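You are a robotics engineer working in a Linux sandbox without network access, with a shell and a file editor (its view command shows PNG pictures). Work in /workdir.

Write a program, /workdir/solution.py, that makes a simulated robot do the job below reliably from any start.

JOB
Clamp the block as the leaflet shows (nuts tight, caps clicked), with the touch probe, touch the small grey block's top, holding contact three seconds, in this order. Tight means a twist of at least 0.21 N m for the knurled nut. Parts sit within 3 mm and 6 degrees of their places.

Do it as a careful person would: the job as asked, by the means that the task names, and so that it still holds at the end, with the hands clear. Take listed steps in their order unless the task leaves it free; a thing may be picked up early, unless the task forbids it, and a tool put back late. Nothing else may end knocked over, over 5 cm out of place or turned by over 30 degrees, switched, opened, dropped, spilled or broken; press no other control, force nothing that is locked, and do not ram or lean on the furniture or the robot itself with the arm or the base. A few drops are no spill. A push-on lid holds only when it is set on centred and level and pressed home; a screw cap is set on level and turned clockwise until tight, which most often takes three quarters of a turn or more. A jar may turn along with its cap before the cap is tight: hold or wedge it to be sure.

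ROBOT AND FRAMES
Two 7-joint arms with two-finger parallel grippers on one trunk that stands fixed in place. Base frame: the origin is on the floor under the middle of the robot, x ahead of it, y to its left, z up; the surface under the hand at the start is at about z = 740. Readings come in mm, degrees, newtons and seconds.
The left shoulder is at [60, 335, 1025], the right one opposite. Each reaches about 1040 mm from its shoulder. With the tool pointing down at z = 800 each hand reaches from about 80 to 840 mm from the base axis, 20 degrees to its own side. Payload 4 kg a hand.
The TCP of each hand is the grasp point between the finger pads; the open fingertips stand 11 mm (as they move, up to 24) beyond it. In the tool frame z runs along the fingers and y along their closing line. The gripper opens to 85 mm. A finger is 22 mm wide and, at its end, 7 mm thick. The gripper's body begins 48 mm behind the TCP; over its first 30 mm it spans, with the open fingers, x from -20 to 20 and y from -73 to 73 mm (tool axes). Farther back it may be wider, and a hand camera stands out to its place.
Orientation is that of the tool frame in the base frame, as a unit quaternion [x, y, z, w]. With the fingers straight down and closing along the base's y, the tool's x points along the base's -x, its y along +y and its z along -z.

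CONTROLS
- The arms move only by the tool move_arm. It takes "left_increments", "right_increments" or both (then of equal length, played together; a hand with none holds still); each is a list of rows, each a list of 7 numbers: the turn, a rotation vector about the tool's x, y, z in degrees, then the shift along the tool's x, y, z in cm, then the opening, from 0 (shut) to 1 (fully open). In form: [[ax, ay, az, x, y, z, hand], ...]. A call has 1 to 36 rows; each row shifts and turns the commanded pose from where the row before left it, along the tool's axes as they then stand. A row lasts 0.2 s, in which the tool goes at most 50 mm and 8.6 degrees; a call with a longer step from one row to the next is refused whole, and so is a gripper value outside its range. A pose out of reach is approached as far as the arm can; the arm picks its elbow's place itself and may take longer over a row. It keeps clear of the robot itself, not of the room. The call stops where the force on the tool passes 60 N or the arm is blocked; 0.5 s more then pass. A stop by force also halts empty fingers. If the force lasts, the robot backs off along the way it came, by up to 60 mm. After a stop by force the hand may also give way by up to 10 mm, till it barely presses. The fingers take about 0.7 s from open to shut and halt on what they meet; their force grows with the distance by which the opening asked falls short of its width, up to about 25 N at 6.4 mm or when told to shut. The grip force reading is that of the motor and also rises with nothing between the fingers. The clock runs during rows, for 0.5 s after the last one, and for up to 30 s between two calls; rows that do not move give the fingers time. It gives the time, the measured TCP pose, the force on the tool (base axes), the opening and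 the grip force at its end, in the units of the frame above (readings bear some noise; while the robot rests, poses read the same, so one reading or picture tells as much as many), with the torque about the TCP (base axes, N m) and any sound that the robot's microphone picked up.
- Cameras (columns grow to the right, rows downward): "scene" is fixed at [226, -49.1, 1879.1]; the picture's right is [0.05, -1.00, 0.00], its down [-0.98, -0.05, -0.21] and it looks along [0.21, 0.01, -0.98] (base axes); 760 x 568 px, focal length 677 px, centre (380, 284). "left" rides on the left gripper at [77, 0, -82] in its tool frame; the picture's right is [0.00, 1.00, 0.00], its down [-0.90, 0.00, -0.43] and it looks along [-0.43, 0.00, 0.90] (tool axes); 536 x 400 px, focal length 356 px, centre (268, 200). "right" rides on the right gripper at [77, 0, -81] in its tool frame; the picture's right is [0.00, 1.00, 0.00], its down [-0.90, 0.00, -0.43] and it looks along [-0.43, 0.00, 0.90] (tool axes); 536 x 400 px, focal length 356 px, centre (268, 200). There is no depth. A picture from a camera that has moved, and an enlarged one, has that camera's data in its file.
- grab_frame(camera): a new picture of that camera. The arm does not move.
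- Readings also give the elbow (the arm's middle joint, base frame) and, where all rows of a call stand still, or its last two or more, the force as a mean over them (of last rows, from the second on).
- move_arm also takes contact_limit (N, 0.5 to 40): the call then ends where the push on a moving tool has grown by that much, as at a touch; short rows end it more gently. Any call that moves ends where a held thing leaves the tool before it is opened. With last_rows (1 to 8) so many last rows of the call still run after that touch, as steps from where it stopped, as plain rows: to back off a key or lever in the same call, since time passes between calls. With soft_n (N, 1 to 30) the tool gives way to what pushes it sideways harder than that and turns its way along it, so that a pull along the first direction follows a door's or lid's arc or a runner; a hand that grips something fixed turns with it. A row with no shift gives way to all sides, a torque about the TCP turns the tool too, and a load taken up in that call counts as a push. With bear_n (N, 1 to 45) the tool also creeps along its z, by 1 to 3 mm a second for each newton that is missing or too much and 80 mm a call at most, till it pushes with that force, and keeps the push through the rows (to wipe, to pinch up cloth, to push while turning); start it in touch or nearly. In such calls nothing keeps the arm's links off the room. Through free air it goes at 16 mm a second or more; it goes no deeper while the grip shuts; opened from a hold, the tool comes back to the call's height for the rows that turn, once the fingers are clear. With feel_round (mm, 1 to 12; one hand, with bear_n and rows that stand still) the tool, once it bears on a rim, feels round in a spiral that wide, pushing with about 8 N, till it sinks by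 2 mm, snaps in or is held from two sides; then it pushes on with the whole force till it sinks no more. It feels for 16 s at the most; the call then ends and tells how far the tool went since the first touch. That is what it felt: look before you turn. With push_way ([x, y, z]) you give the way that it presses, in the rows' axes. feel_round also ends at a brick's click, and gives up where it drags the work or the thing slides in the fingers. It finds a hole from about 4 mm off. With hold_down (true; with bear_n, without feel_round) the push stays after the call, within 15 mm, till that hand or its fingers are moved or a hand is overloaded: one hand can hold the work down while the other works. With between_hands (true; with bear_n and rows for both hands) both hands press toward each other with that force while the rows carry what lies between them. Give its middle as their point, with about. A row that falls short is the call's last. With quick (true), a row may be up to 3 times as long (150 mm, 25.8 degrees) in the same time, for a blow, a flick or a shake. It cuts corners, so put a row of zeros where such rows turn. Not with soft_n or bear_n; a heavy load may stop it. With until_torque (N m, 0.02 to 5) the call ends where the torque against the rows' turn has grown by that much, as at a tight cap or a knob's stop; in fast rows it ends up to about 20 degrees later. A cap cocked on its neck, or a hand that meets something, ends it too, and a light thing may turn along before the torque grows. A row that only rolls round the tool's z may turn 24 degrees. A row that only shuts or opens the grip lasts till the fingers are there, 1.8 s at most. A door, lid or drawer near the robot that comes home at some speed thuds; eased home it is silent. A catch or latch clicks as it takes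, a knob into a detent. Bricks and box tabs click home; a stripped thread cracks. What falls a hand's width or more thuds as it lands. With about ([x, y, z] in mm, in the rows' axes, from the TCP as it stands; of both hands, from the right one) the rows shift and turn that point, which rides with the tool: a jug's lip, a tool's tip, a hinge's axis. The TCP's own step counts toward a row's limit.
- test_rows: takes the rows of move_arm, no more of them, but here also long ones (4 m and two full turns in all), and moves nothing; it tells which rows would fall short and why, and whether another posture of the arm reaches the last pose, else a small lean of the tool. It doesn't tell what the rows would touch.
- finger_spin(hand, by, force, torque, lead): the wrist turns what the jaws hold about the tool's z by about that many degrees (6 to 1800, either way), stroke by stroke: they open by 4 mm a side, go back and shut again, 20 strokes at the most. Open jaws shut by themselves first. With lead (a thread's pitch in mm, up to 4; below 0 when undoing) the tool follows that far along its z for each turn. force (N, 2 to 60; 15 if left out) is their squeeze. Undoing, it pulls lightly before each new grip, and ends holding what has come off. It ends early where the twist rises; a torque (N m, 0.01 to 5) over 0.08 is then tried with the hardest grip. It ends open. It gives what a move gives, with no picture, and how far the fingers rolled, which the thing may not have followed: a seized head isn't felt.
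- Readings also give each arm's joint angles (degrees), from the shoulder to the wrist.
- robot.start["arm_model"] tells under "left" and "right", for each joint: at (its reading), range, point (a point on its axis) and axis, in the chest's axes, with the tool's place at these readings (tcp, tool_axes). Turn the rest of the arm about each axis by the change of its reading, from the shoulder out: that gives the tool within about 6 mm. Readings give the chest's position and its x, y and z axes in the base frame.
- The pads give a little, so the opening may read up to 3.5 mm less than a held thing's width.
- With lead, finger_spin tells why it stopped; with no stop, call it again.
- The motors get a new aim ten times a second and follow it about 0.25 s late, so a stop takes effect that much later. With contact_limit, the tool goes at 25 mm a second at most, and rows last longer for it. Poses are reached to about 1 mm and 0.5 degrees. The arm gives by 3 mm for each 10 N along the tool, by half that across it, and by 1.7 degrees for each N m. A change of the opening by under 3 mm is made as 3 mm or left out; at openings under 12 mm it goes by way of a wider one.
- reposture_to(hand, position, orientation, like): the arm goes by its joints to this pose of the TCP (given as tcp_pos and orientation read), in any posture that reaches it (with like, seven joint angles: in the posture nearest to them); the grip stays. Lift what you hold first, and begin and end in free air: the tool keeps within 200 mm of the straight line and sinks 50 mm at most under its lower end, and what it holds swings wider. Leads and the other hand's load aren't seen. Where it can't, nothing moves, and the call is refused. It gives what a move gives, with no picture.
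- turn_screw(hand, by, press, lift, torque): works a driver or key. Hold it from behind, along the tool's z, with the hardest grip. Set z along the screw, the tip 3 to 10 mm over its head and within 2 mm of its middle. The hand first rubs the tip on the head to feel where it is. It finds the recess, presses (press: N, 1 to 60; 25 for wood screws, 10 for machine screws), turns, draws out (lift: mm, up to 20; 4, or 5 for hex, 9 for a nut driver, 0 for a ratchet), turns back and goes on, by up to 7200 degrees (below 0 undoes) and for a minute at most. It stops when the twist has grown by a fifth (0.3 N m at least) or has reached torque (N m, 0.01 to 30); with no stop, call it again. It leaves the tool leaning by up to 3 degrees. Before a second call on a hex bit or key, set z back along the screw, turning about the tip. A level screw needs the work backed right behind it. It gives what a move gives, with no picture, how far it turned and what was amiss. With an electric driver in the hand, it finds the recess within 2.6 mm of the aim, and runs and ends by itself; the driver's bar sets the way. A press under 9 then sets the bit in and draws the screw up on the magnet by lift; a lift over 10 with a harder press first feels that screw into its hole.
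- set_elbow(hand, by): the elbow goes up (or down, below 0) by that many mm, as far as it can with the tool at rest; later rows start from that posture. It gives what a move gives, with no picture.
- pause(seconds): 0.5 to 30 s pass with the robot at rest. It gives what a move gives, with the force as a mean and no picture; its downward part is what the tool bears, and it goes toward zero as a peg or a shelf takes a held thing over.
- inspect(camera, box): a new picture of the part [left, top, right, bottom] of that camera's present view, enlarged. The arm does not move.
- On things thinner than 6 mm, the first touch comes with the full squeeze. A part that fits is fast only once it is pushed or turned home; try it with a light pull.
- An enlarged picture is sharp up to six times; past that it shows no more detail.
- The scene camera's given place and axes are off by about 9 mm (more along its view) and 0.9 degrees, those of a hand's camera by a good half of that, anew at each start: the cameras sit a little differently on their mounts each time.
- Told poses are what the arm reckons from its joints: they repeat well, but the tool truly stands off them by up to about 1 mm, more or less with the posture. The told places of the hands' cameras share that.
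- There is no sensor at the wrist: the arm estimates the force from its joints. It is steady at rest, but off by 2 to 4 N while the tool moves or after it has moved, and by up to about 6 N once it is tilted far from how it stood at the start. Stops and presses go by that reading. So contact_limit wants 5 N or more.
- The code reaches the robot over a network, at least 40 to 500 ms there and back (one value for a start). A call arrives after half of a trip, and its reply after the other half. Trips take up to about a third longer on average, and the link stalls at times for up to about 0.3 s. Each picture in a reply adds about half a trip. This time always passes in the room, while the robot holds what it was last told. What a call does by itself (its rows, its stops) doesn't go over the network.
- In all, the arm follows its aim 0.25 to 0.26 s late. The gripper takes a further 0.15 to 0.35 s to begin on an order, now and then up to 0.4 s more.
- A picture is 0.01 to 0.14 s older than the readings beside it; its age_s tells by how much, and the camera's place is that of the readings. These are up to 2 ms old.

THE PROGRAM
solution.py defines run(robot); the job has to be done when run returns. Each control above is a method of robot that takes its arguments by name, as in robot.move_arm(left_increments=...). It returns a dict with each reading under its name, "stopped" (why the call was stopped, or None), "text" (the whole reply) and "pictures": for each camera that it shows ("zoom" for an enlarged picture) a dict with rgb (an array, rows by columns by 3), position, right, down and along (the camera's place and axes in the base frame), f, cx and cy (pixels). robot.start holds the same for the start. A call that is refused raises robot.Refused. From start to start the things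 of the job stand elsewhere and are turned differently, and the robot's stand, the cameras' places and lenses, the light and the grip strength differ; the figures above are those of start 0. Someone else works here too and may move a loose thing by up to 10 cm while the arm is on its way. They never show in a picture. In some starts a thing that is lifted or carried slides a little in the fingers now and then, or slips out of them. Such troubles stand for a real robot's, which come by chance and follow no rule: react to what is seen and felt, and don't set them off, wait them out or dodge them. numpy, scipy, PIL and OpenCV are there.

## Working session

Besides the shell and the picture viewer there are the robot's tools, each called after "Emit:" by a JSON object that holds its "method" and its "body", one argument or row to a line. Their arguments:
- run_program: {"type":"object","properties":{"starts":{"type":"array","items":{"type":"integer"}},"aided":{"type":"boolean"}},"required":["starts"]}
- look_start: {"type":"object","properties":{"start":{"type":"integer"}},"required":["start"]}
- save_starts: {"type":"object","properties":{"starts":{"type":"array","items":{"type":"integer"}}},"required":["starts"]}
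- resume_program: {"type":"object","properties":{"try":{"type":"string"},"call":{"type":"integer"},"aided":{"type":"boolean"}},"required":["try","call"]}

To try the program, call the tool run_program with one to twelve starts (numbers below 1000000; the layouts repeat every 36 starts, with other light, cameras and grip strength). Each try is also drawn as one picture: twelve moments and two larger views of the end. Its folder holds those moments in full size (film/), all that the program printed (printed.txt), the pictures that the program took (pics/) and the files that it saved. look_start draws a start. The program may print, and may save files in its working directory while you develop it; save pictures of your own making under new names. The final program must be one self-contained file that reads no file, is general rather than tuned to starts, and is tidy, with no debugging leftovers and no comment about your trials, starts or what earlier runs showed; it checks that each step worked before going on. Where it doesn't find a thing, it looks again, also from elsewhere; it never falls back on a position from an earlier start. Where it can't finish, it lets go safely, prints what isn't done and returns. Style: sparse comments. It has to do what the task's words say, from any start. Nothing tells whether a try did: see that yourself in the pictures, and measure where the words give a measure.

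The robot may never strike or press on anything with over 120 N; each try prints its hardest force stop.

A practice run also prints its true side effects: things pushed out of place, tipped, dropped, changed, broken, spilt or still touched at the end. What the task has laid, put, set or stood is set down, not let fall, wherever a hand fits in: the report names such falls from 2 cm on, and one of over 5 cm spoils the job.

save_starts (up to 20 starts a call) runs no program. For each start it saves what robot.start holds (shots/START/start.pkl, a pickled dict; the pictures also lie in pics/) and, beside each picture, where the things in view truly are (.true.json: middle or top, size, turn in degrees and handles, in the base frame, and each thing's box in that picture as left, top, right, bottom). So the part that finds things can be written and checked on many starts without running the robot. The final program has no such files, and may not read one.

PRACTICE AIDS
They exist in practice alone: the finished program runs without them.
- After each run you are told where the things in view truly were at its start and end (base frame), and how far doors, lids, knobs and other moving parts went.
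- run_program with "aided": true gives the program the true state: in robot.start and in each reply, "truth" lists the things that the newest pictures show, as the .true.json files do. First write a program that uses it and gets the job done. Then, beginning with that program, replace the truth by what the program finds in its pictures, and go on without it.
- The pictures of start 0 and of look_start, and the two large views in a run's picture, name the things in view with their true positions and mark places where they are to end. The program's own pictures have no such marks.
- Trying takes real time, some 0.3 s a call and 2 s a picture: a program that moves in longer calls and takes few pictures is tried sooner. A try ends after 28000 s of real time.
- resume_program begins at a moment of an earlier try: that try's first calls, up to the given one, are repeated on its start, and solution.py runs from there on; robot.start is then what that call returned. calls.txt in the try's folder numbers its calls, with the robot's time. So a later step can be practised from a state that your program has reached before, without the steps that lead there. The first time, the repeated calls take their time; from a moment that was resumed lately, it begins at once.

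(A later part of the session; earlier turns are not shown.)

```bash
cd /workdir && cat src/m_job.py && ls src bak && cat devsol.py
```

```text
# ---------------------------------------------------------------- the job

THREAD_PITCH = 1.25
THREAD_LENGTH = 7.0
NUT_TORQUE = 0.35
LEAST_TORQUE = 0.3
CAP_BORE = 9.8
TOUCH_FORCE = 6.0
TOUCH_SECONDS = 4.0
DROPS = {PIN: 8.0, POST: 8.0, WASHER: 6.0}


class Seat(Thing):
    """Where a part goes; it has lead mm to travel after it meets the hole, the stud or the pins."""

    def __init__(self, shape, plate, place, lead, yaw=0):
        super().__init__(shape, plate @ pose(place, turn(Z, yaw)))
        self.lead, self.leeway, self.tried = lead, 3.5 if shape.turns else 10, False

    def skew(self, part):
        return turned(self.shape, part.pose, self.pose)

    def takes(self, part):
        """Whether a part is in this seat or has begun to go in; a strap may be askew on its stud."""
        if part.shape is not self.shape:
            return False
        off = (part.pose - self.pose)[:3, 3] if self.shape is STRAP else part.middle - self.middle
        square = part.tilt < 6 and self.skew(part) < 55 if self.shape is STRAP else self.skew(part) < self.leeway
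        return square and np.linalg.norm(off[:2]) < 2.2 and -2.5 < off[2] < self.lead - 2

    def holds(self, part):
        return self.takes(part) and self.skew(part) < self.leeway and part.middle[2] < self.middle[2] + 1.8


def leaflet(plate):
    """The leaflet's steps, each with its seats."""
    def on_studs(shape, z):
        return [Seat(shape, plate, (0, 2 * PITCH * way, z), STUD_HEIGHT - z, -90 * way) for way in (1, -1)]
    base = COPPER.height + 6
    washer = base + STRAP.height
    return [[Seat(PIN, plate, (x, y, -STEM_LENGTH), STEM_LENGTH) for x in (PITCH, -PITCH) for y in (PITCH, -PITCH)],
            on_studs(BUSH, 0),
            [Seat(COPPER, plate, (0, 0, 0), PIN.height - STEM_LENGTH, 90)],
            [Seat(BLOCK, plate, (0, 0, COPPER.height), PIN.height - STEM_LENGTH - COPPER.height, 90)],
            [Seat(POST, plate, (0, 3 * PITCH * way, -STEM_LENGTH), STEM_LENGTH) for way in (1, -1)],
            on_studs(STRAP, base), on_studs(WASHER, washer), on_studs(NUT, washer + WASHER.height),
            on_studs(CAP, STUD_HEIGHT - CAP_BORE)]


class Fitter(Handler):
    """Builds the fixture and probes the block."""

    def __init__(self, robot):
        super().__init__(robot)
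        self.touched, self.probe_home = False, None

    @cached_property
    def steps(self):
        return leaflet(self.bench.plate)

    def open_steps(self):
        steps = [[seat for seat in step if seat not in self.bench.built] for step in self.steps]
        return [step for step in steps if step]

    def in_the_way(self, seat):
        """Loose parts on the plate that must go before this seat is filled; pins and bushes may wait for their turn."""
        found = []
        for part in self.bench.parts:
            corners = apply(inverse(self.bench.plate), part.corners)
            on_plate = np.any((np.abs(corners[:, :2]) < (88, 123)).all(1))
            distance = np.linalg.norm((part.middle - seat.middle)[:2])
            waits = part.shape in (PIN, BUSH) and distance > 14 + part.shape.radius
            if on_plate and not waits:
                found.append(part)
        return sorted(found, key=lambda part: part.shape is seat.shape)

    def align(self, hop):
        """Brings the load over its seat; gives the tool pose that would seat it."""
        arm, seat = hop.arm, hop.end
        self.go(arm, shifted(goal(hop) @ inverse(arm.load.pose), (seat.lead + 20) * Z), step=25, rest=1)
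        self.check_load(arm)
        view = arm.look()
        note("built", [(thing.shape.name[-4:], round(float(judge(Thing(thing.shape, thing.pose), [Witness(view, thing.shape, thing.middle, 2)], self.bench.around(thing.middle, 60, [thing])).match), 2)) for thing in self.bench.built])  #dev
        held = Thing(seat.shape, arm.now @ arm.load.pose)
        strike([view], self.bench.around(seat.middle, 200, self.bench.furniture[:1]) + [held])
        error = plate_error(view, self.bench.plate)
        note("plate error", error)  #dev
        return shifted(goal(hop), 0 if error is None else error) @ inverse(arm.load.pose)

    def feed(self, arm, tool, lead, rise):
        """Lowers the load to rise mm over its seat, or till it is stopped; tells how far short it is."""
        for height, step, limit in ((lead - 4, 1.4, 7), (rise + 3, 3, 9), (rise or -1.5, 1, 7)):
            if tool[2, 3] + height < arm.aim[2, 3]:
                stopped = arm.glide(shifted(tool, height * Z), step=step, contact_limit=limit)
                note("feed", stopped, arm.now[:3, 3] - tool[:3, 3], arm.force)  #dev
                if stopped:
                    break
        return arm.now[2, 3] - tool[2, 3] - rise

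    def insert(self, hop):
        """Puts the load into its seat, by feel if it catches; gives the tool pose at which it is home."""
        arm, seat = hop.arm, hop.end
        play = {NUT: THREAD_LENGTH, CAP: 2}.get(seat.shape, 0) + 2.5
        for attempt in range(3):
            tool = self.align(hop)
            rise = max(hop.place.tool[2, 3] + hop.place.rise - tool[2, 3], 0) * (hop.place.rise > 0)
            self.go(arm, shifted(tool, (seat.lead + 5) * Z), step=6, rest=1)
            short = self.feed(arm, tool, seat.lead, rise)
            if short > play and attempt:
                arm.glide(rest=4, bear_n=10, feel_round=3, push_way=arm.down())
                note("felt", arm.now[:3, 3] - tool[:3, 3], arm.force, arm.reply["text"].splitlines()[-3:])  #dev
                tool = shifted(tool, (arm.now - tool)[:3, 3] * (1, 1, 0))
                short = self.feed(arm, tool, seat.lead, rise)
            if short < play:
                return tool
        raise Mishap(f"{seat.shape.name}: does not go in")

    def tighten(self, arm, tool):
        """Runs the nut down till the twist is reached; a weak hand may slip at one that is still enough."""
        enough = False
        for force in (15, 15, 15, 40, 40, 40):
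            stopped = arm.call("finger_spin", by=1800, force=force, lead=THREAD_PITCH, torque=NUT_TORQUE) or ""
            note("spin", arm.now[:3, 3] - tool[:3, 3], arm.gap, arm.force, stopped or None, arm.reply["text"].splitlines()[-3:])  #dev
            arm.load, arm.opening = None, arm.gap
            if enough or "torque asked" in stopped:
                return True
            enough = any(float(twist) >= LEAST_TORQUE for twist in re.findall(r"at about (\d+\.\d+) N m", stopped))
            self.go(arm, pose(tool[:3, 3] + 2 * Z, arm.aim[:3, :3]), step=2)
        return enough

    def click(self, arm):
        """Presses the cap harder and harder till it is heard to snap on."""
        for force in (12, 20, 28):
            if "snap" not in arm.heard:
                arm.glide(rest=8, bear_n=force)
                note("press", arm.now[:3, 3], arm.force)  #dev
        return "snap" in arm.heard

    def finish(self, hop, tool):
        """Fastens a nut or a cap, lets go and looks whether the part sits right."""
        arm, seat = hop.arm, hop.end
        fast = self.tighten(arm, tool) if seat.shape is NUT else seat.shape is not CAP or self.click(arm) or seat.tried
        seat.tried = True
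        self.let_go(arm, max(hop.place.opening, arm.gap))
        view = arm.look(seat.middle, seat.shape.radius + 12)
        others = self.bench.around(seat.middle, 60)
        seen = refine(seat, [view], others, slack=(0.6, 0.6, 3, 0, 0, 3))
        judge(seen, [Witness(view, seat.shape, seen.middle, 2)], others)
        note("confirm", seen, seen.middle - seat.middle, fast, show=([view], [seen], seat.middle, seat.shape.radius + 10))  #dev
        if not (fast and seen.match > FAIR_MATCH[seat.shape] and seat.holds(seen)):
            seen = self.examine(FAMILY[seat.shape], seat.middle, seat)
            if not (fast and seen and seat.holds(seen)):
                raise Mishap(f"{seat.shape.name}: not home")
            self.bench.parts.remove(seen)
        self.bench.built.append(seat)

    def settle(self, seat, part):
        """Finishes a part that is found on its stud or in its hole."""
        if seat.holds(part) and seat.shape not in (NUT, CAP):
            self.bench.parts.remove(part)
            self.bench.built.append(seat)
            return
        stance = Stance(seat, self.bench, self.arms, [part], plumb=seat.shape is not STRAP)
        hop = best_hop(Stance(part, self.bench, self.arms, [part]) if seat.shape is STRAP else stance, stance)
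        if not hop.arm:
            self.put_aside([part])
            return
        arm, off = hop.arm, part.middle - hop.start.middle
        self.grasp(hop._replace(start=part, pick=hop.pick._replace(tool=shifted(hop.pick.tool, off))))
        tool = seat.pose @ inverse(arm.load.pose) if seat.shape is STRAP else shifted(arm.now, -off[2] * Z)
        self.go(arm, shifted(tool, (arm.now - tool)[2, 3] * Z), step=1.5, degrees=1.5)
        arm.heard = ""
        if self.feed(arm, tool, seat.lead, 0) > 2.5 and seat.shape not in (NUT, CAP):
            raise Mishap(f"{seat.shape.name}: stuck")
        self.finish(hop, tool)

    def strap_is_straight(self, nut):
        """Looks at the strap under a nut's seat; one that was knocked askew counts as loose again."""
        seat = next(seat for seat in self.bench.built if seat.shape is STRAP and apart(seat.pose, nut.pose)[0] < PITCH)
        views, others = self.close_views(seat.middle, 55, 2), self.bench.around(seat.middle, 60, [seat])
        witnesses = [Witness(view, STRAP, seat.middle, 25, 2.0) for view in views]
        swung = [judge(Thing(STRAP, seat.pose @ pose(rot=turn(Z, yaw))), witnesses, others)
                 for yaw in range(-51, 52, 3)]
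        seen = refine(likeliest(swung)[0], views, others, slack=(1, 1, 0, 0, 0, 3))
        note("strap", seen, seat.skew(seen), likeliest(swung)[0], show=(views, [seen], seat.middle, 60))  #dev
        if seat.skew(seen) > 1.5 * seat.leeway:
            self.bench.built.remove(seat)
            self.bench.parts.append(seen)
        return seat in self.bench.built

    def fill(self, seat):
        """One move toward filling an empty seat."""
        found = self.in_the_way(seat)
        if len(found) > 1 or found and found[0].shape is not seat.shape:
            self.put_aside(found[:1])
            return
        hop = self.last_hop(found or self.loose(seat.shape), seat, drop=DROPS.get(seat.shape, 1.0),
                            plumb=seat.shape in (BUSH, WASHER, NUT, CAP))
        if hop and (seat.shape is not NUT or self.strap_is_straight(seat)):
            self.pick(hop)
            self.travel(hop.arm, hop.place.tool)
            hop.arm.heard = ""
            self.finish(hop, self.insert(hop))

    def build(self):
        """One move toward the leaflet's next step; True once all are done."""
        for step in self.open_steps()[:1]:
            begun = [(seat, part) for seat in step for part in self.bench.parts if seat.takes(part)]
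            if begun:
                self.settle(*begun[0])
            elif any(part.shape is step[0].shape for part in self.bench.parts):
                self.fill(step[0])
            else:
                self.loose(step[0].shape)
        return not self.open_steps()

    def hold_contact(self, arm, tool):
        """Lowers the probe's tip onto the block and keeps it there; False if the contact did not last."""
        if arm.glide(shifted(tool, 6 * Z), step=2, contact_limit=8):
            return False
        free = arm.bearing(1.0)
        arm.glide(shifted(tool, -5 * Z), step=1, contact_limit=6)
        note("touch", arm.now[:3, 3] - tool[:3, 3], free, arm.force)  #dev
        if abs(arm.now[2, 3] - tool[2, 3]) > 4:
            return False
        for _ in range(12):
            if arm.bearing(0.5) > free + TOUCH_FORCE:
                forces = [arm.bearing(TOUCH_SECONDS / 4) for _ in range(4)]
                note("held", arm.now[:3, 3] - tool[:3, 3], free, forces, show=([arm.look()], [Thing(PROBE, arm.now @ arm.load.pose)], None, 0))  #dev
                return min(forces) > free + 0.6 * TOUCH_FORCE and arm.gap > EMPTY_GAP
            self.go(arm, shifted(arm.aim, -0.8 * Z))
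        return False

    def probe(self):
        """One move toward touching the block's top; True once that is done."""
        if self.touched:
            return True
        parts = self.loose(PROBE)
        self.probe_home = self.probe_home or parts[0]
        hop = self.last_hop(parts, Seat(PROBE, self.bench.plate, (0, 0, COPPER.height + BLOCK.height), 5))
        if hop:
            self.pick(hop)
            self.travel(hop.arm, hop.place.tool)
            self.touched = any(self.hold_contact(hop.arm, self.align(hop)) for _ in range(3))
            self.go(hop.arm, shifted(hop.arm.aim, 15 * Z), step=5)
            self.set_down(hop._replace(place=hop.pick))
        return self.touched

    def put_back(self):
        """One move toward having the probe where it lay; True once it is there."""
        part, home = self.loose(PROBE)[0], self.probe_home
        if np.linalg.norm(part.middle - home.middle) < 25 and angle(part.pose[:3, 2], home.pose[:3, 2]) < 18:
            return True
        hop = self.last_hop([part], home, drop=3.0)
        if hop:
            self.move(hop)
        return False

    def persist(self, action):
        """Repeats an action until it says that it is done, for as long as the work gets on."""
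        moves, mishaps, built, last = 0, 0, 0, "no headway"
        while moves < 30 and mishaps < 9:
            try:
                self.recover()
                if self.stale:
                    self.search()
                if action():
                    return
            except (Mishap, ValueError, IndexError) as mishap:
                note("MISHAP", mishap, "" if isinstance(mishap, Mishap) else __import__("traceback").format_exc())  #dev
                mishaps, last = mishaps + 1, mishap
            moves += 1
            if self.bench and len(self.bench.built) > built:
                moves, mishaps, built = 0, 0, len(self.bench.built)
                checkpoint(self)  #dev
        raise Mishap(last)

    def withdraw(self):
        """Sets down what a hand still holds and takes the hands away from the work."""
        for _ in range(3):
            try:
                self.recover()
                if self.busy:
                    self.park(self.busy)
                return
            except (Mishap, ValueError, IndexError) as mishap:
                print(f"While taking the hands away: {mishap}")

    def not_done(self):
        steps = [f"{len(step)} x {step[0].shape.name}" for step in self.open_steps()] if self.bench else ["the fixture"]
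        return steps + ["the touch with the probe"] * (not self.touched) or ["putting the probe back"]


def run(robot):
    fitter = Fitter(robot)
    try:
        for action in (fitter.survey, fitter.build, fitter.probe, fitter.put_back):
            fitter.persist(action)
            checkpoint(fitter)  #dev
    except Mishap as mishap:
        print(f"Not done: {', '.join(fitter.not_done())} ({mishap})")
    fitter.withdraw()
bak:
src_0100
src_0300
src_0320
src_0450
src_0530
src_0532
src_2151
src_2320
src_2330

src:
a_geom.py
b_shapes.py
c_view.py
c_zrelief.py
d_plate.py
e_fit.py
g_hand.py
h_arm.py
i_bench.py
j_plan.py
k_scout.py
l_hands.py
m_job.py
import sys; sys.path.insert(0,'/workdir')
import rig, sol, traceback
def run(robot):
    try: sol.run(rig.begin(robot))
    except Exception: print(traceback.format_exc())
```

```bash
cd /workdir && cat src/h_arm.py && cat rig.py && cat build.py && cat lint.py
```

```text
# ---------------------------------------------------------------- arms

class Mishap(Exception):
    """A step did not go as meant; the work can go on from a new look."""


class Chain:
    """An arm as shoulder, elbow and wrist, with the elbow straight up.

    Its angles are the wrist's bearing, the bends of shoulder and elbow, and the wrist's twist, bend and roll.
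    """

    def __init__(self, start, side):
        model = start["arm_model"][side]
        shoulder, elbow, wrist = np.array(model["point"])[[1, 3, 5]]
        links = np.array([elbow - shoulder, wrist - elbow, model["tcp"] - wrist])
        axes = np.array(model["axis"])
        self.shoulder = apply(pose(start["chest position"], np.array(start["chest axes"]).T), shoulder)
        self.upper, self.fore, self.hand = np.linalg.norm(links, axis=1)
        self.signs = np.sign([axes[0, 2], 1, 1, axes[4] @ links[1], 1, axes[6] @ links[2]])

    def angles(self, tools):
        tools = np.reshape(tools, (-1, 4, 4))
        wrist = tools[:, :3, 3] - self.hand * tools[:, :3, 2] - self.shoulder
        reach, bearing = np.linalg.norm(wrist, axis=1), np.arctan2(wrist[:, 1], wrist[:, 0])
        bend = np.arccos(np.clip((reach ** 2 - self.upper ** 2 - self.fore ** 2) / (2 * self.upper * self.fore), -1, 1))
        lift = np.arctan2(self.fore * np.sin(bend), self.upper + self.fore * np.cos(bend))
        lean = np.arccos(wrist[:, 2] / reach) - lift
        rot = Rotation.from_euler("ZY", np.c_[bearing, lean + bend]).inv().as_matrix() @ tools[:, :3, :3]
        return np.degrees(np.c_[bearing, lean, bend, np.arctan2(rot[:, 1, 2], rot[:, 0, 2]),
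                                np.arccos(np.clip(rot[:, 2, 2], -1, 1)), np.arctan2(-rot[:, 2, 1], rot[:, 2, 0])])

    def joints(self, tool):
        return np.insert(self.angles(tool)[0] * self.signs, 2, 0)

    def strain(self, tools):
        """How awkward each pose is for the arm; infinite where it is out of reach."""
        angles, inward = self.angles(tools), -np.sign(self.shoulder[1])
        elbow, twist, bend, roll = np.abs(angles[:, 2:]).T
        across = inward * np.reshape(tools, (-1, 4, 4))[:, 1, 3]
        within = ((inward * angles[:, 0] < 80) & (elbow > 13) & (elbow < 135) & (twist < 115)
                  & (bend > 12) & (bend < 108) & (roll < 152) & (across < 240))
        return np.where(within, 2 * ramp(elbow, 35, 13) + 2 * ramp(bend, 30, 12) + ramp(twist, 45, 115)
                        + (roll / 120) ** 2 + 3 * ramp(across, 80, 240), np.inf)

    @staticmethod
    def turning(first, last, shares):
        """The tool's rotations on the way between two sets of angles."""
        a = first + np.outer(shares, last - first)
        rot = Rotation.from_euler("ZY", np.c_[a[:, 0], a[:, 1] + a[:, 2]], degrees=True)
        return (rot * Rotation.from_euler("ZYZ", a[:, 3:] + [0, 0, 180], degrees=True)).as_matrix()


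def waypoints(start, targets, step, degrees):
    path = [start]
    for target in targets:
        origin = path[-1]
        distance, rotation = apart(origin, target)
        count = max(1, int(np.ceil(max(distance / step, rotation / degrees))))
        path += [blend(origin, target, (i + 1) / count) for i in range(count)]
    return path


def looking(point, distance, yaw=0.0, lean=0.0):
    """The tool pose whose camera sees point from that distance, leaning toward the heading yaw."""
    rot = turn(Z, yaw) @ turn(Y, lean - CAMERA_TILT) @ downward(0) @ MOUNT[:3, :3]
    return pose(point - distance * rot[:, 2], rot) @ inverse(MOUNT)


class Arm:
    """One arm with its hand camera. Its poses are given in the frame that its pictures agree on."""

    def __init__(self, robot, side):
        self.robot, self.side = robot, side
        self.sign = 1 if side == "left" else -1
        self.chain = Chain(robot.start, side)
        self.lens = robot.start["pictures"][side]
        self.fix, self.shift, self.levers = np.eye(4), np.zeros(3), []
        self.mat = mat_tone(self.lens["rgb"])
        self.read(robot.start)
        self.resync()
        self.locate(View(self.lens))
        self.opening = min(self.gap, FULL_GAP)
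        self.settled, self.missed, self.load, self.heard = True, (0, 0), None, ""

    def read(self, reply):
        def get(name):
            return np.array(reply[f"{self.side}_{name}"], float)
        self.reply = reply
        self.told = pose(get("tcp_pos"), Rotation.from_quat(get("orientation")).as_matrix())
        self.force, self.gap = get("contact_force"), float(get("finger_gap"))

    def send(self, control, **options):
        """Runs a control; returns why it was stopped, or None."""
        try:
            self.read(getattr(self.robot, control)(**options))
        except self.robot.Refused as refusal:
            raise Mishap(f"{control} was refused: {refusal}")
        self.heard += "".join(line for line in self.reply["text"].splitlines() if line.startswith("heard"))
        return self.reply["stopped"]

    def call(self, control, **options):
        """Runs a control that leaves the arm wherever it ends."""
        stopped = self.send(control, hand=self.side, **options)
        self.resync()
        return stopped

    def bearing(self, seconds):
        """The mean upward force on the tool over a time at rest."""
        self.send("pause", seconds=seconds)
        return self.force[2]

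    def angles(self):
        """The chain's angles, with the wrist's roll counted as far as it is truly wound."""
        angles, roll = self.chain.angles(self.aim)[0], self.reply[f"{self.side}_joint angles"][6] * self.chain.signs[5]
        return np.r_[angles[:5], roll + wrap(angles[5] - roll)]

    def locate(self, view):
        """Splits the camera's told place, seen from the TCP, into its mount and a level bias of the readings."""
        self.levers.append(np.c_[self.told[:3, :3], X, Y, (view.told - self.told)[:3, 3]])
        rows = np.concatenate(self.levers + [0.2 * np.eye(6)[3:5]])
        fit = np.linalg.lstsq(rows[:, :5], rows[:, 5], rcond=None)[0]
        self.mount, self.bias = pose(fit[:3], MOUNT[:3, :3]), np.r_[fit[3:], 0]

    @property
    def offset(self):
        return self.shift + self.bias

    @property
    def now(self):
        return shifted(self.told, self.offset)

    @property
    def aim(self):
        return shifted(self.told_aim, self.offset)

    def resync(self):
        self.told_aim = self.told.copy()

    def down(self):
        """Straight down, in the tool's axes."""
        return (-Z @ self.now[:3, :3]).tolist()

    def on_track(self):
        return self.missed[0] < 6 and self.missed[1] < 1.5

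    def glide(self, *targets, step=45.0, degrees=8.0, gap=None, rest=0, **options):
        """Moves in straight lines through targets; returns why it was stopped, or None."""
        if gap is not None:
            self.opening = float(np.clip(gap, 0, FULL_GAP))
        path = waypoints(self.aim, targets or [self.aim], step, degrees)
        path += [path[-1]] * rest
        steps = [inverse(a) @ b for a, b in zip(path, path[1:])]
        rows = [[*map(float, to_rotvec(m[:3, :3])), *map(float, m[:3, 3] / 10), self.opening / FULL_GAP] for m in steps]
        self.settled = rest > 0 or not targets
        for first in range(0, len(rows), 36):
            stopped = self.send("move_arm", **{f"{self.side}_increments": rows[first:first + 36]}, **options)
            self.told_aim = shifted(path[min(first + 36, len(rows))], -self.offset)
            if self.load and (self.gap < EMPTY_GAP or "left the tool" in (stopped or "")):
                self.resync()
                raise Mishap(f"{self.load.shape.name}: slipped out of the hand")
            if stopped:
                self.resync()
                return stopped
        if "bear_n" in options:
            self.resync()
        elif rest and not options:
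            self.missed = apart(self.told, self.told_aim)
            self.told_aim = blend(self.told_aim, self.told, 0.7 if self.on_track() else 1.0)
        return None

    def reposture(self, target):
        told = shifted(target, -self.offset)
        self.call("reposture_to", position=told[:3, 3].tolist(), like=self.chain.joints(target).tolist(),
                  orientation=Rotation.from_matrix(told[:3, :3]).as_quat().tolist())
        self.settled = False

    def camera(self):
        """A blank view from the hand's camera, for telling what would be seen where."""
        told = shifted(self.told, self.bias) @ self.mount
        blank = dict(self.lens, position=told[:3, 3], right=told[:3, 0], down=told[:3, 1], along=told[:3, 2])
        return View(blank, self.fix, self.shift)

    def look(self, point=None, radius=0.0):
        """A picture from the hand's camera, enlarged round point if one is given."""
        if not self.settled:
            self.glide()
        if point is None:
            picture = self.robot.grab_frame(camera=self.side)["pictures"][self.side]
        else:
            whole = self.camera()
            half = np.clip(radius * whole.scale(point) / whole.size[1], 1 / 12, 0.5) * whole.size
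            middle = np.clip(whole.project(point), half, whole.size - half)
            box = [int(round(v)) for v in (*(middle - half), *(middle + half))]
            picture = self.robot.inspect(camera=self.side, box=box)["pictures"]["zoom"]
        view = View(picture)
        view.gap = self.gap
        self.locate(view)
        return self.adopt(view)

    def adopt(self, view):
        """Gives a view what is known of this camera, and masks the fingers in it."""
        view.correct(self.fix, self.shift)
        view.mat = self.mat
        view.free[:] = 1
        strike([view], [Thing(fingers(round(view.gap, 1)), shifted(view.told @ inverse(self.mount), self.shift))], 3)
        return view
"""dev harness: logging, pictures, checkpoints"""
import os; os.environ['OPENBLAS_NUM_THREADS']='1'
import sys,time,pickle,io,traceback
import sol
from sol import *
from dev import draw
from tile import tile
cv2.setNumThreads(1)
np.set_printoptions(precision=2,suppress=True,linewidth=200)
SH={v.name:v for v in vars(sol).values() if isinstance(v,Shape)}
Thing.__repr__=lambda t:'<%s %s t%d h%d m%.2f>'%(t.shape.name.split()[-1],np.round(t.middle,1).tolist(),t.tilt,heading(t.pose[:3,0] if t.shape.turns and t.shape is not PROBE else t.pose[:3,2]),t.match)
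def hoprepr(h):
    if h.arm is None: return 'NO_HOP'
    f=lambda o:'(c%.1f yaw%d tilt%d open%.0f rise%.1f)'%(o.cost,heading(o.tool[:3,0]),angle(o.tool[:3,2],-Z),o.opening,o.rise)
    return '%.1f %s grip %d c%.1f %s %s -> %s %s'%(h.cost,h.arm.side,angle(h.grip.tool[:3,2],-Z),h.grip.cost,h.start,f(h.pick),h.end,f(h.place))
Hop.__repr__=hoprepr
class Spy:
    def __init__(s,robot,n=0): s._r=robot; s.start=robot.start; s.Refused=robot.Refused; s.n=n; s.t=0; s.truth={}
    def __getattr__(s,name):
        def call(**kw):
            s.n+=1; o=getattr(s._r,name)(**kw); s.t=o.get('time',s.t)
            if 'truth' in o: s.truth=o['truth']['things'] if isinstance(o['truth'],dict) else o['truth']
            for l in o['text'].splitlines():
                if 'sound' in l.lower() or 'heard' in l.lower(): note('   >>',l)
            return o
        return call
R=None; T0=time.time(); NP=[0]
def pack(v):
    w=View.__new__(View); w.__dict__.update({k:x for k,x in v.__dict__.items() if k not in('light','contrast','tones')})
    w.free=w.free.astype(np.uint8); w.plain=w.plain.astype(np.float16); return w
def unpack(v):
    v.free=v.free.astype(np.float32); v.plain=v.plain.astype(np.float32); return v
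def note(*a,show=None):
    tag=''
    if show:
        views,things,pt,r=show; NP[0]+=1; tag='[n%03d]'%NP[0]; os.makedirs('n',exist_ok=True)
        tile([draw(v,things,crop=None if pt is None else (pt,r,300)) for v in views],'n/%03d.jpg'%NP[0],4)
        dump(([pack(v) for v in views],things,pt,a[0]),'n/%03d.pkl'%NP[0])
    print('%d %.0f/%.0f/%.0f'%(R.n,R.t,time.time()-T0,time.process_time()) if R else '',*a,tag,flush=True)
sol.note=note
class P(pickle.Pickler):
    def persistent_id(s,o):
        if isinstance(o,Shape) and SH.get(o.name) is o: return o.name
        if isinstance(o,Spy): return 'robot'
class U(pickle.Unpickler):
    def persistent_load(s,k): return R if k=='robot' else SH[k]
def dump(o,f):
    with open(f,'wb') as h: P(h).dump(o)
def load(f): return U(open(f,'rb')).load()
def begin(robot,n=0):
    global R
    R=Spy(robot,n); sys.stdout=open('log.txt','w'); return R
def checkpoint(job,extra=None):
    dump((job,extra),'c%d.pkl'%R.n); note('== checkpoint',R.n)
sol.checkpoint=checkpoint
def restore(robot,run,n):
    begin(robot,n); return load('/workdir/runs/%s/c%d.pkl'%(run,n))
import glob,sys,re
src=''.join(open(f).read() for f in sorted(glob.glob('/workdir/src/*.py')))
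open('/workdir/sol.py','w').write(src)
final=''.join(l for l in src.splitlines(True) if not l.rstrip().endswith('#dev'))
open('/workdir/final.py','w').write(final)
import ast,re,collections
src=open('final.py').read(); t=ast.parse(src)
loads=collections.Counter()
for n in ast.walk(t):
    if isinstance(n,ast.Name) and isinstance(n.ctx,ast.Load): loads[n.id]+=1
    if isinstance(n,ast.Attribute) and isinstance(n.ctx,ast.Load): loads[n.attr]+=1
for n in ast.walk(t):
    if isinstance(n,(ast.FunctionDef,ast.ClassDef)) and not loads[n.name] and not n.name.startswith('__') and n.name!='run': print('unused def',n.name)
    if isinstance(n,ast.Attribute) and isinstance(n.ctx,ast.Store) and not loads[n.attr]: print('unused attr',n.attr,n.lineno)
    if isinstance(n,(ast.Import,ast.ImportFrom)):
        for a in n.names:
            if not loads[a.asname or a.name]: print('unused import',a.name)
for n in t.body:
    if isinstance(n,ast.Assign):
        for m in ast.walk(n):
            if isinstance(m,ast.Name) and isinstance(m.ctx,ast.Store) and not loads[m.id] and m.id!='_': print('unused global',m.id)
for f in ast.walk(t):
    if isinstance(f,ast.FunctionDef):
        L={m.id for m in ast.walk(f) if isinstance(m,ast.Name) and isinstance(m.ctx,ast.Load)}
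        for m in ast.walk(f):
            if isinstance(m,ast.Name) and isinstance(m.ctx,ast.Store) and m.id not in L and m.id!='_': print('unused local',f.name,m.id,m.lineno)
            if isinstance(m,ast.arg) and m.arg not in L and m.arg!='self': print('unused arg',f.name,m.arg)
lines=src.splitlines()
print(len(lines),'lines; >120:',sum(len(l)>120 for l in lines),'max',max(map(len,lines)))
if re.search(r'\n\n\n\n',src): print('triple blank',[src[:m.start()].count('\n') for m in re.finditer(r'\n\n\n\n',src)])
print([l for l in lines if re.search(r'note\(|checkpoint|#dev|open\(',l)])
```

```bash
cd /workdir && cat src/l_hands.py && ls runs | tail -8 && for r in runs/02[4-7]*; do echo == $r; cat $r/log.txt | cut -c1-260 | head -70; done
```

```text
# ---------------------------------------------------------------- handling parts

class Handler(Scout):
    """Takes parts up and sets them down."""

    def doubt(self, arm, part, reason):
        """Backs away from a part that is not as it seemed and looks at it anew."""
        self.rise(arm)
        part.failed.append((arm, arm.now[:3, 1]))
        self.examine(FAMILY[part.shape], part.middle, part)
        raise Mishap(f"{part.shape.name}: {reason}")

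    def sight(self, arm, part):
        """The part as the hand's camera sees it from above."""
        view = arm.look(part.middle, part.shape.radius + 12)
        self.bench.mark_furniture(view)
        others = self.bench.around(part.middle, 60, [part])
        seen = refine(part, [view], others, slack=(5, 5, 0, 0, 0, 5 if part.shape.turns or part.tilt > 10 else 0))
        judge(seen, [Witness(view, part.shape, seen.middle, 2)], others)
        note("sight", seen, seen.middle - part.middle, show=([view], [seen], part.middle, part.shape.radius + 10))  #dev
        if np.linalg.norm(seen.middle - part.middle) > 4 or seen.match < FAIR_MATCH[part.shape]:
            if len(part.failed) < 2:
                self.doubt(arm, part, "not where it was")
            return part
        return seen

    def grasp(self, hop):
        arm, part, grip = hop.arm, hop.start, hop.grip
        self.travel(arm, hop.pick.tool, hop.pick.opening)
        seen = self.sight(arm, part)
        ideal = seen.pose @ inverse(part.pose) @ hop.pick.tool
        tool = shifted(ideal, hop.pick.rise * Z)
        over = max(seen.corners[:, 2].max() - apply(tool, finger_points(grip.width))[:, 2].min(), 0)
        up = Z - tool[2, 1] * tool[:3, 1]
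        self.go(arm, shifted(tool, (over + 6) * up / up[2]), step=25, rest=1)
        deeper = 1.2 * min((part.shape is WASHER) + len(part.failed), 3)
        stopped = arm.glide(shifted(tool, -deeper * Z), step=4, contact_limit=9)
        note("down", stopped, arm.now[:3, 3] - tool[:3, 3], arm.force)  #dev
        if stopped and arm.now[2, 3] > tool[2, 3] + 1.5:
            self.doubt(arm, part, "the fingers met something")
        arm.glide(gap=0)
        note("shut", arm.gap, grip.width, arm.now[:3, 3] - tool[:3, 3], arm.force)  #dev
        if not (grip.width - 4 if grip.firm else EMPTY_GAP) < arm.gap < grip.width + 2:
            arm.glide(gap=hop.pick.opening)
            self.doubt(arm, part, "the fingers did not close on it")
        self.bench.parts.remove(part)
        off = apply(inverse(arm.now), ideal[:3, 3]) * (1, 0, 1)
        arm.load = Thing(part.shape, shifted(inverse(ideal) @ seen.pose, off))

    def pick(self, hop):
        note("hop", hop)  #dev
        self.grasp(hop)
        self.go(hop.arm, shifted(hop.arm.aim, 20 * Z), step=6)

    def check_load(self, arm):
        """Measures how the part sits between the pads, where it may have slid or swung; False if it does not show."""
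        shape, axes = arm.load.shape, arm.now[:3, :3]
        held = Thing(shape, arm.now @ arm.load.pose)
        view = arm.look(held.middle, shape.radius + 14)
        fine, rough = (Witness(view, shape, held.middle, 25, step, shaded=True) for step in (0, 1.5))

        def likeliest_pose(poses):
            return max(poses, key=lambda where: rough.verdict(where, ())[0])

        def fit(where, slack):
            return judge(refine(Thing(shape, where), [view], slack=slack, axes=axes), [fine])
        rolls = range(0, 180, 10) if shape is PROBE else [0]
        where = likeliest_pose(held.pose @ pose(rot=turn(Z, roll)) for roll in rolls)
        seen = fit(where, (1.5, 0.4, 0.7, 0.3, 1.0, 0.3))
        fits = [(seen.score / (1 + 0.15 * ramp(np.linalg.norm((seen.middle - held.middle)[:2]), 1, 3)), seen)]
        pads = apply(arm.now, (fingertip(arm.gap) - 4) * Z)
        for leans in ([0], [-42, -28, -17, -8, 8, 17, 28, 42]):
            slid = fit(likeliest_pose(pose(pads - slide * Z, turn(axes[:, 1], lean)) @ shifted(where, -pads)
                                      for slide in range(22) for lean in leans), (1, 0.4, 4, 0.3, 3, 0.3))
            distance, degrees = apart(slid.pose, seen.pose)
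            fits.append((slid.score / (1.12 + distance / 80 + degrees / (80 if shape.turns else 30)), slid))
        best = max(fits, key=lambda entry: entry[0])[1]
        note("load", round(seen.match, 2), round(best.match, 2), (best.middle - held.middle) @ axes, to_rotvec(best.pose[:3, :3] @ held.pose[:3, :3].T) @ axes, arm.gap, show=([view], [best], held.middle, held.shape.radius + 12))  #dev
        if best.match < FAIR_MATCH[shape]:
            return False
        if shape is PROBE:
            best.pose[:3, :3] = swing(held.pose[:3, 2], best.pose[:3, 2]) @ held.pose[:3, :3]
        arm.load = Thing(shape, inverse(arm.now) @ best.pose)
        if apart(best.pose, held.pose)[1] > 15:
            raise Mishap(f"{shape.name}: has swung in the fingers")
        return True

    def let_go(self, arm, opening):
        arm.load = None
        arm.glide(gap=opening)
        self.go(arm, shifted(arm.aim, 15 * Z), step=6)
        self.rise(arm)

    def set_down(self, hop):
        """Puts the load on the bench, and enters it among the parts as it then lies."""
        arm, part = hop.arm, Thing(hop.start.shape, goal(hop))
        self.travel(arm, hop.place.tool)
        known = hop.grip.firm and self.check_load(arm)
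        tool = part.pose @ inverse(arm.load.pose) if known else hop.place.tool
        tool = shifted(tool, max(hop.place.tool[2, 3] + hop.place.rise - tool[2, 3], -0.8) * Z)
        self.go(arm, shifted(tool, (10 if known else 30) * Z), step=25, rest=1)
        stopped = arm.glide(tool, step=1.5, contact_limit=6)
        note("set down", stopped, arm.now[:3, 3] - tool[:3, 3], arm.force)  #dev
        early = stopped and arm.now[2, 3] > tool[2, 3] + 3
        self.bench.parts.append(part)
        self.let_go(arm, hop.place.opening)
        if not known or early or part.tilt > 10 or hop.place.rise > 2:
            self.examine(FAMILY[part.shape], part.middle, part)

    def drop_off(self, arm):
        """Sets down what the hand still holds, at a free place, as it is held."""
        held = Thing(arm.load.shape, arm.now @ arm.load.pose)
        grip = Grip(inverse(arm.load.pose), round(arm.gap), firm=False)
        holds = [rest.hold(arm, 0) for rest in rests_as_held(self.bench, [arm], held, [grip])]
        place = min(holds, key=lambda hold: hold.cost)
        if place.cost == np.inf:
            spot = self.bench.free_spots(held)[0]
            tool = resting(held.shape, spot, held.pose[:3, :3]).pose @ grip.tool
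            rise = max(BENCH_Z + 1 - apply(tool, hand_points(arm, grip.width))[:, 2].min(), 0)
            place = Hold(0, tool, grip.width + 10, rise)
        self.set_down(Hop(0, arm, grip, held, Hold(0, arm.now, 0, 0), None, place))

    def recover(self):
        """Leaves the hand at work empty and in free air, whatever went before."""
        arm = self.busy
        if arm and arm.load:
            load, arm.load = arm.load, None
            arm.glide(gap=0)
            if arm.gap > EMPTY_GAP:
                arm.load = load
            else:
                self.stale = True
        if arm:
            self.rise(arm)
        if arm and arm.load:
            self.drop_off(arm)

    def drag(self, hop):
        """Slides a part along under the shut fingertips."""
        note("drag", hop)  #dev
        arm, tool = hop.arm, hop.pick.tool
        self.travel(arm, tool, 0)
        self.go(arm, shifted(tool, 10 * Z), step=25, rest=1)
        arm.glide(shifted(tool, -2 * Z), step=1.5, contact_limit=6)
        way = hop.end.middle - hop.start.middle
        arm.glide(arm.aim, arm.aim, shifted(arm.aim, way), step=3, bear_n=6, push_way=arm.down())
        note("dragged", arm.now[:3, 3] - tool[:3, 3], way, arm.force)  #dev
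        self.go(arm, shifted(arm.aim, 15 * Z), step=6)
        self.bench.parts.remove(hop.start)
        self.examine(FAMILY[hop.end.shape], hop.end.middle - way / 4, hop.end)

    def move(self, hop):
        if hop.grip.width:
            self.pick(hop)
            self.set_down(hop)
        else:
            self.drag(hop)

    def covers(self, part):
        """The loose parts that lie over a part."""
        grid = Grid(part.middle[:2] - 80, part.middle[:2] + 80, 1.0)
        return [other for other in self.bench.around(part.middle, part.shape.radius, [part])
                if other in self.bench.parts and other.middle[2] > part.middle[2]
                and Relief([other], grid).widened(-1.5).under(part) < -3]

    def hop_aside(self, part, but=()):
        """The best hop to a free place of the bench, upright if that can be."""
        start = Stance(part, self.bench, self.arms, [part, *but])
        hops = [best_hop(start, rest) for rest in rests(self.bench, self.arms, part)]
        return cheapest(hop._replace(cost=hop.cost + 5 * (hop.end.tilt > 10)) for hop in hops if hop.arm)

    def pinch_aside(self, part):
        ways = list(pinches(part))
        if not ways:
            return NO_HOP
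        start = Stance(part, self.bench, self.arms, [part], ways=(ways, part.pose[None]))
        return cheapest(best_hop(start, rest) for rest in rests_as_held(self.bench, self.arms, part, ways))

    def drag_aside(self, part, gain):
        ways = list(presses(part))
        start, *ends = (Stance(thing, self.bench, self.arms, [part], 0.0, ways=(ways, thing.pose[None]))
                        for thing in [part] + slides(self.bench, part, gain)[:6])
        return next((hop for hop in (best_hop(start, end) for end in ends) if hop.arm), NO_HOP)

    def ways_aside(self, part):
        """Hops that bring a part to a free place or make way for that, the best first."""
        for cover in self.covers(part):
            yield from self.ways_aside(cover)
        if self.covers(part):
            return
        yield self.hop_aside(part)
        near = [other for other in self.bench.around(part.middle, 50, [part])
                if other in self.bench.parts and not self.covers(other)]
        near.sort(key=lambda other: other.distance(part.middle))
        if near and self.hop_aside(part, near).arm:
            yield from map(self.hop_aside, near)
        yield self.pinch_aside(part)
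        yield self.drag_aside(part, 2)
        yield from map(self.hop_aside, near)
        yield from map(self.pinch_aside, near)
        yield self.drag_aside(part, -np.inf)

    def put_aside(self, parts):
        """One move toward having one of the parts on a free place of the bench."""
        for part in parts:
            for hop in self.ways_aside(part):
                if hop.arm:
                    return self.move(hop)
        self.examine(FAMILY[parts[0].shape], parts[0].middle, parts[0])
        raise Mishap(f"{parts[0].shape.name}: no grip fits")

    def loose(self, shape):
        """The loose parts of a shape; looks for them if none is known."""
        if not any(part.shape is shape for part in self.bench.parts):
            self.search()
        parts = [part for part in self.bench.parts if part.shape is shape]
        if not parts:
            raise Mishap(f"{shape.name}: not found")
        return parts

    def last_hop(self, parts, end, **options):
        """The hop that brings one of the parts to end; if it takes several, makes the first and returns None."""
        hop = NO_HOP
        for part in sorted((part for part in parts if not self.covers(part)), key=lambda part: part.tilt):
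            other = plan(self.bench, self.arms, part, Stance(end, self.bench, self.arms, [part], **options), hop.cost)
            hop = cheapest([hop, other._replace(cost=other.cost + 2 * (other.arm is not self.busy))])
        if hop.end is end:
            return hop
        if hop.arm:
            self.move(hop)
        else:
            self.put_aside(parts)
        return None
023_start201
023_start240
023_start305
023_start318
024_start240
025_start240
026_start240
027_start240
== runs/024_start240
== runs/025_start240
== runs/026_start240
== runs/027_start240cat: runs/024_start240/log.txt: No such file or directory
cat: runs/025_start240/log.txt: No such file or directory
cat: runs/026_start240/log.txt: No such file or directory
cat: runs/027_start240/log.txt: No such file or directory
```

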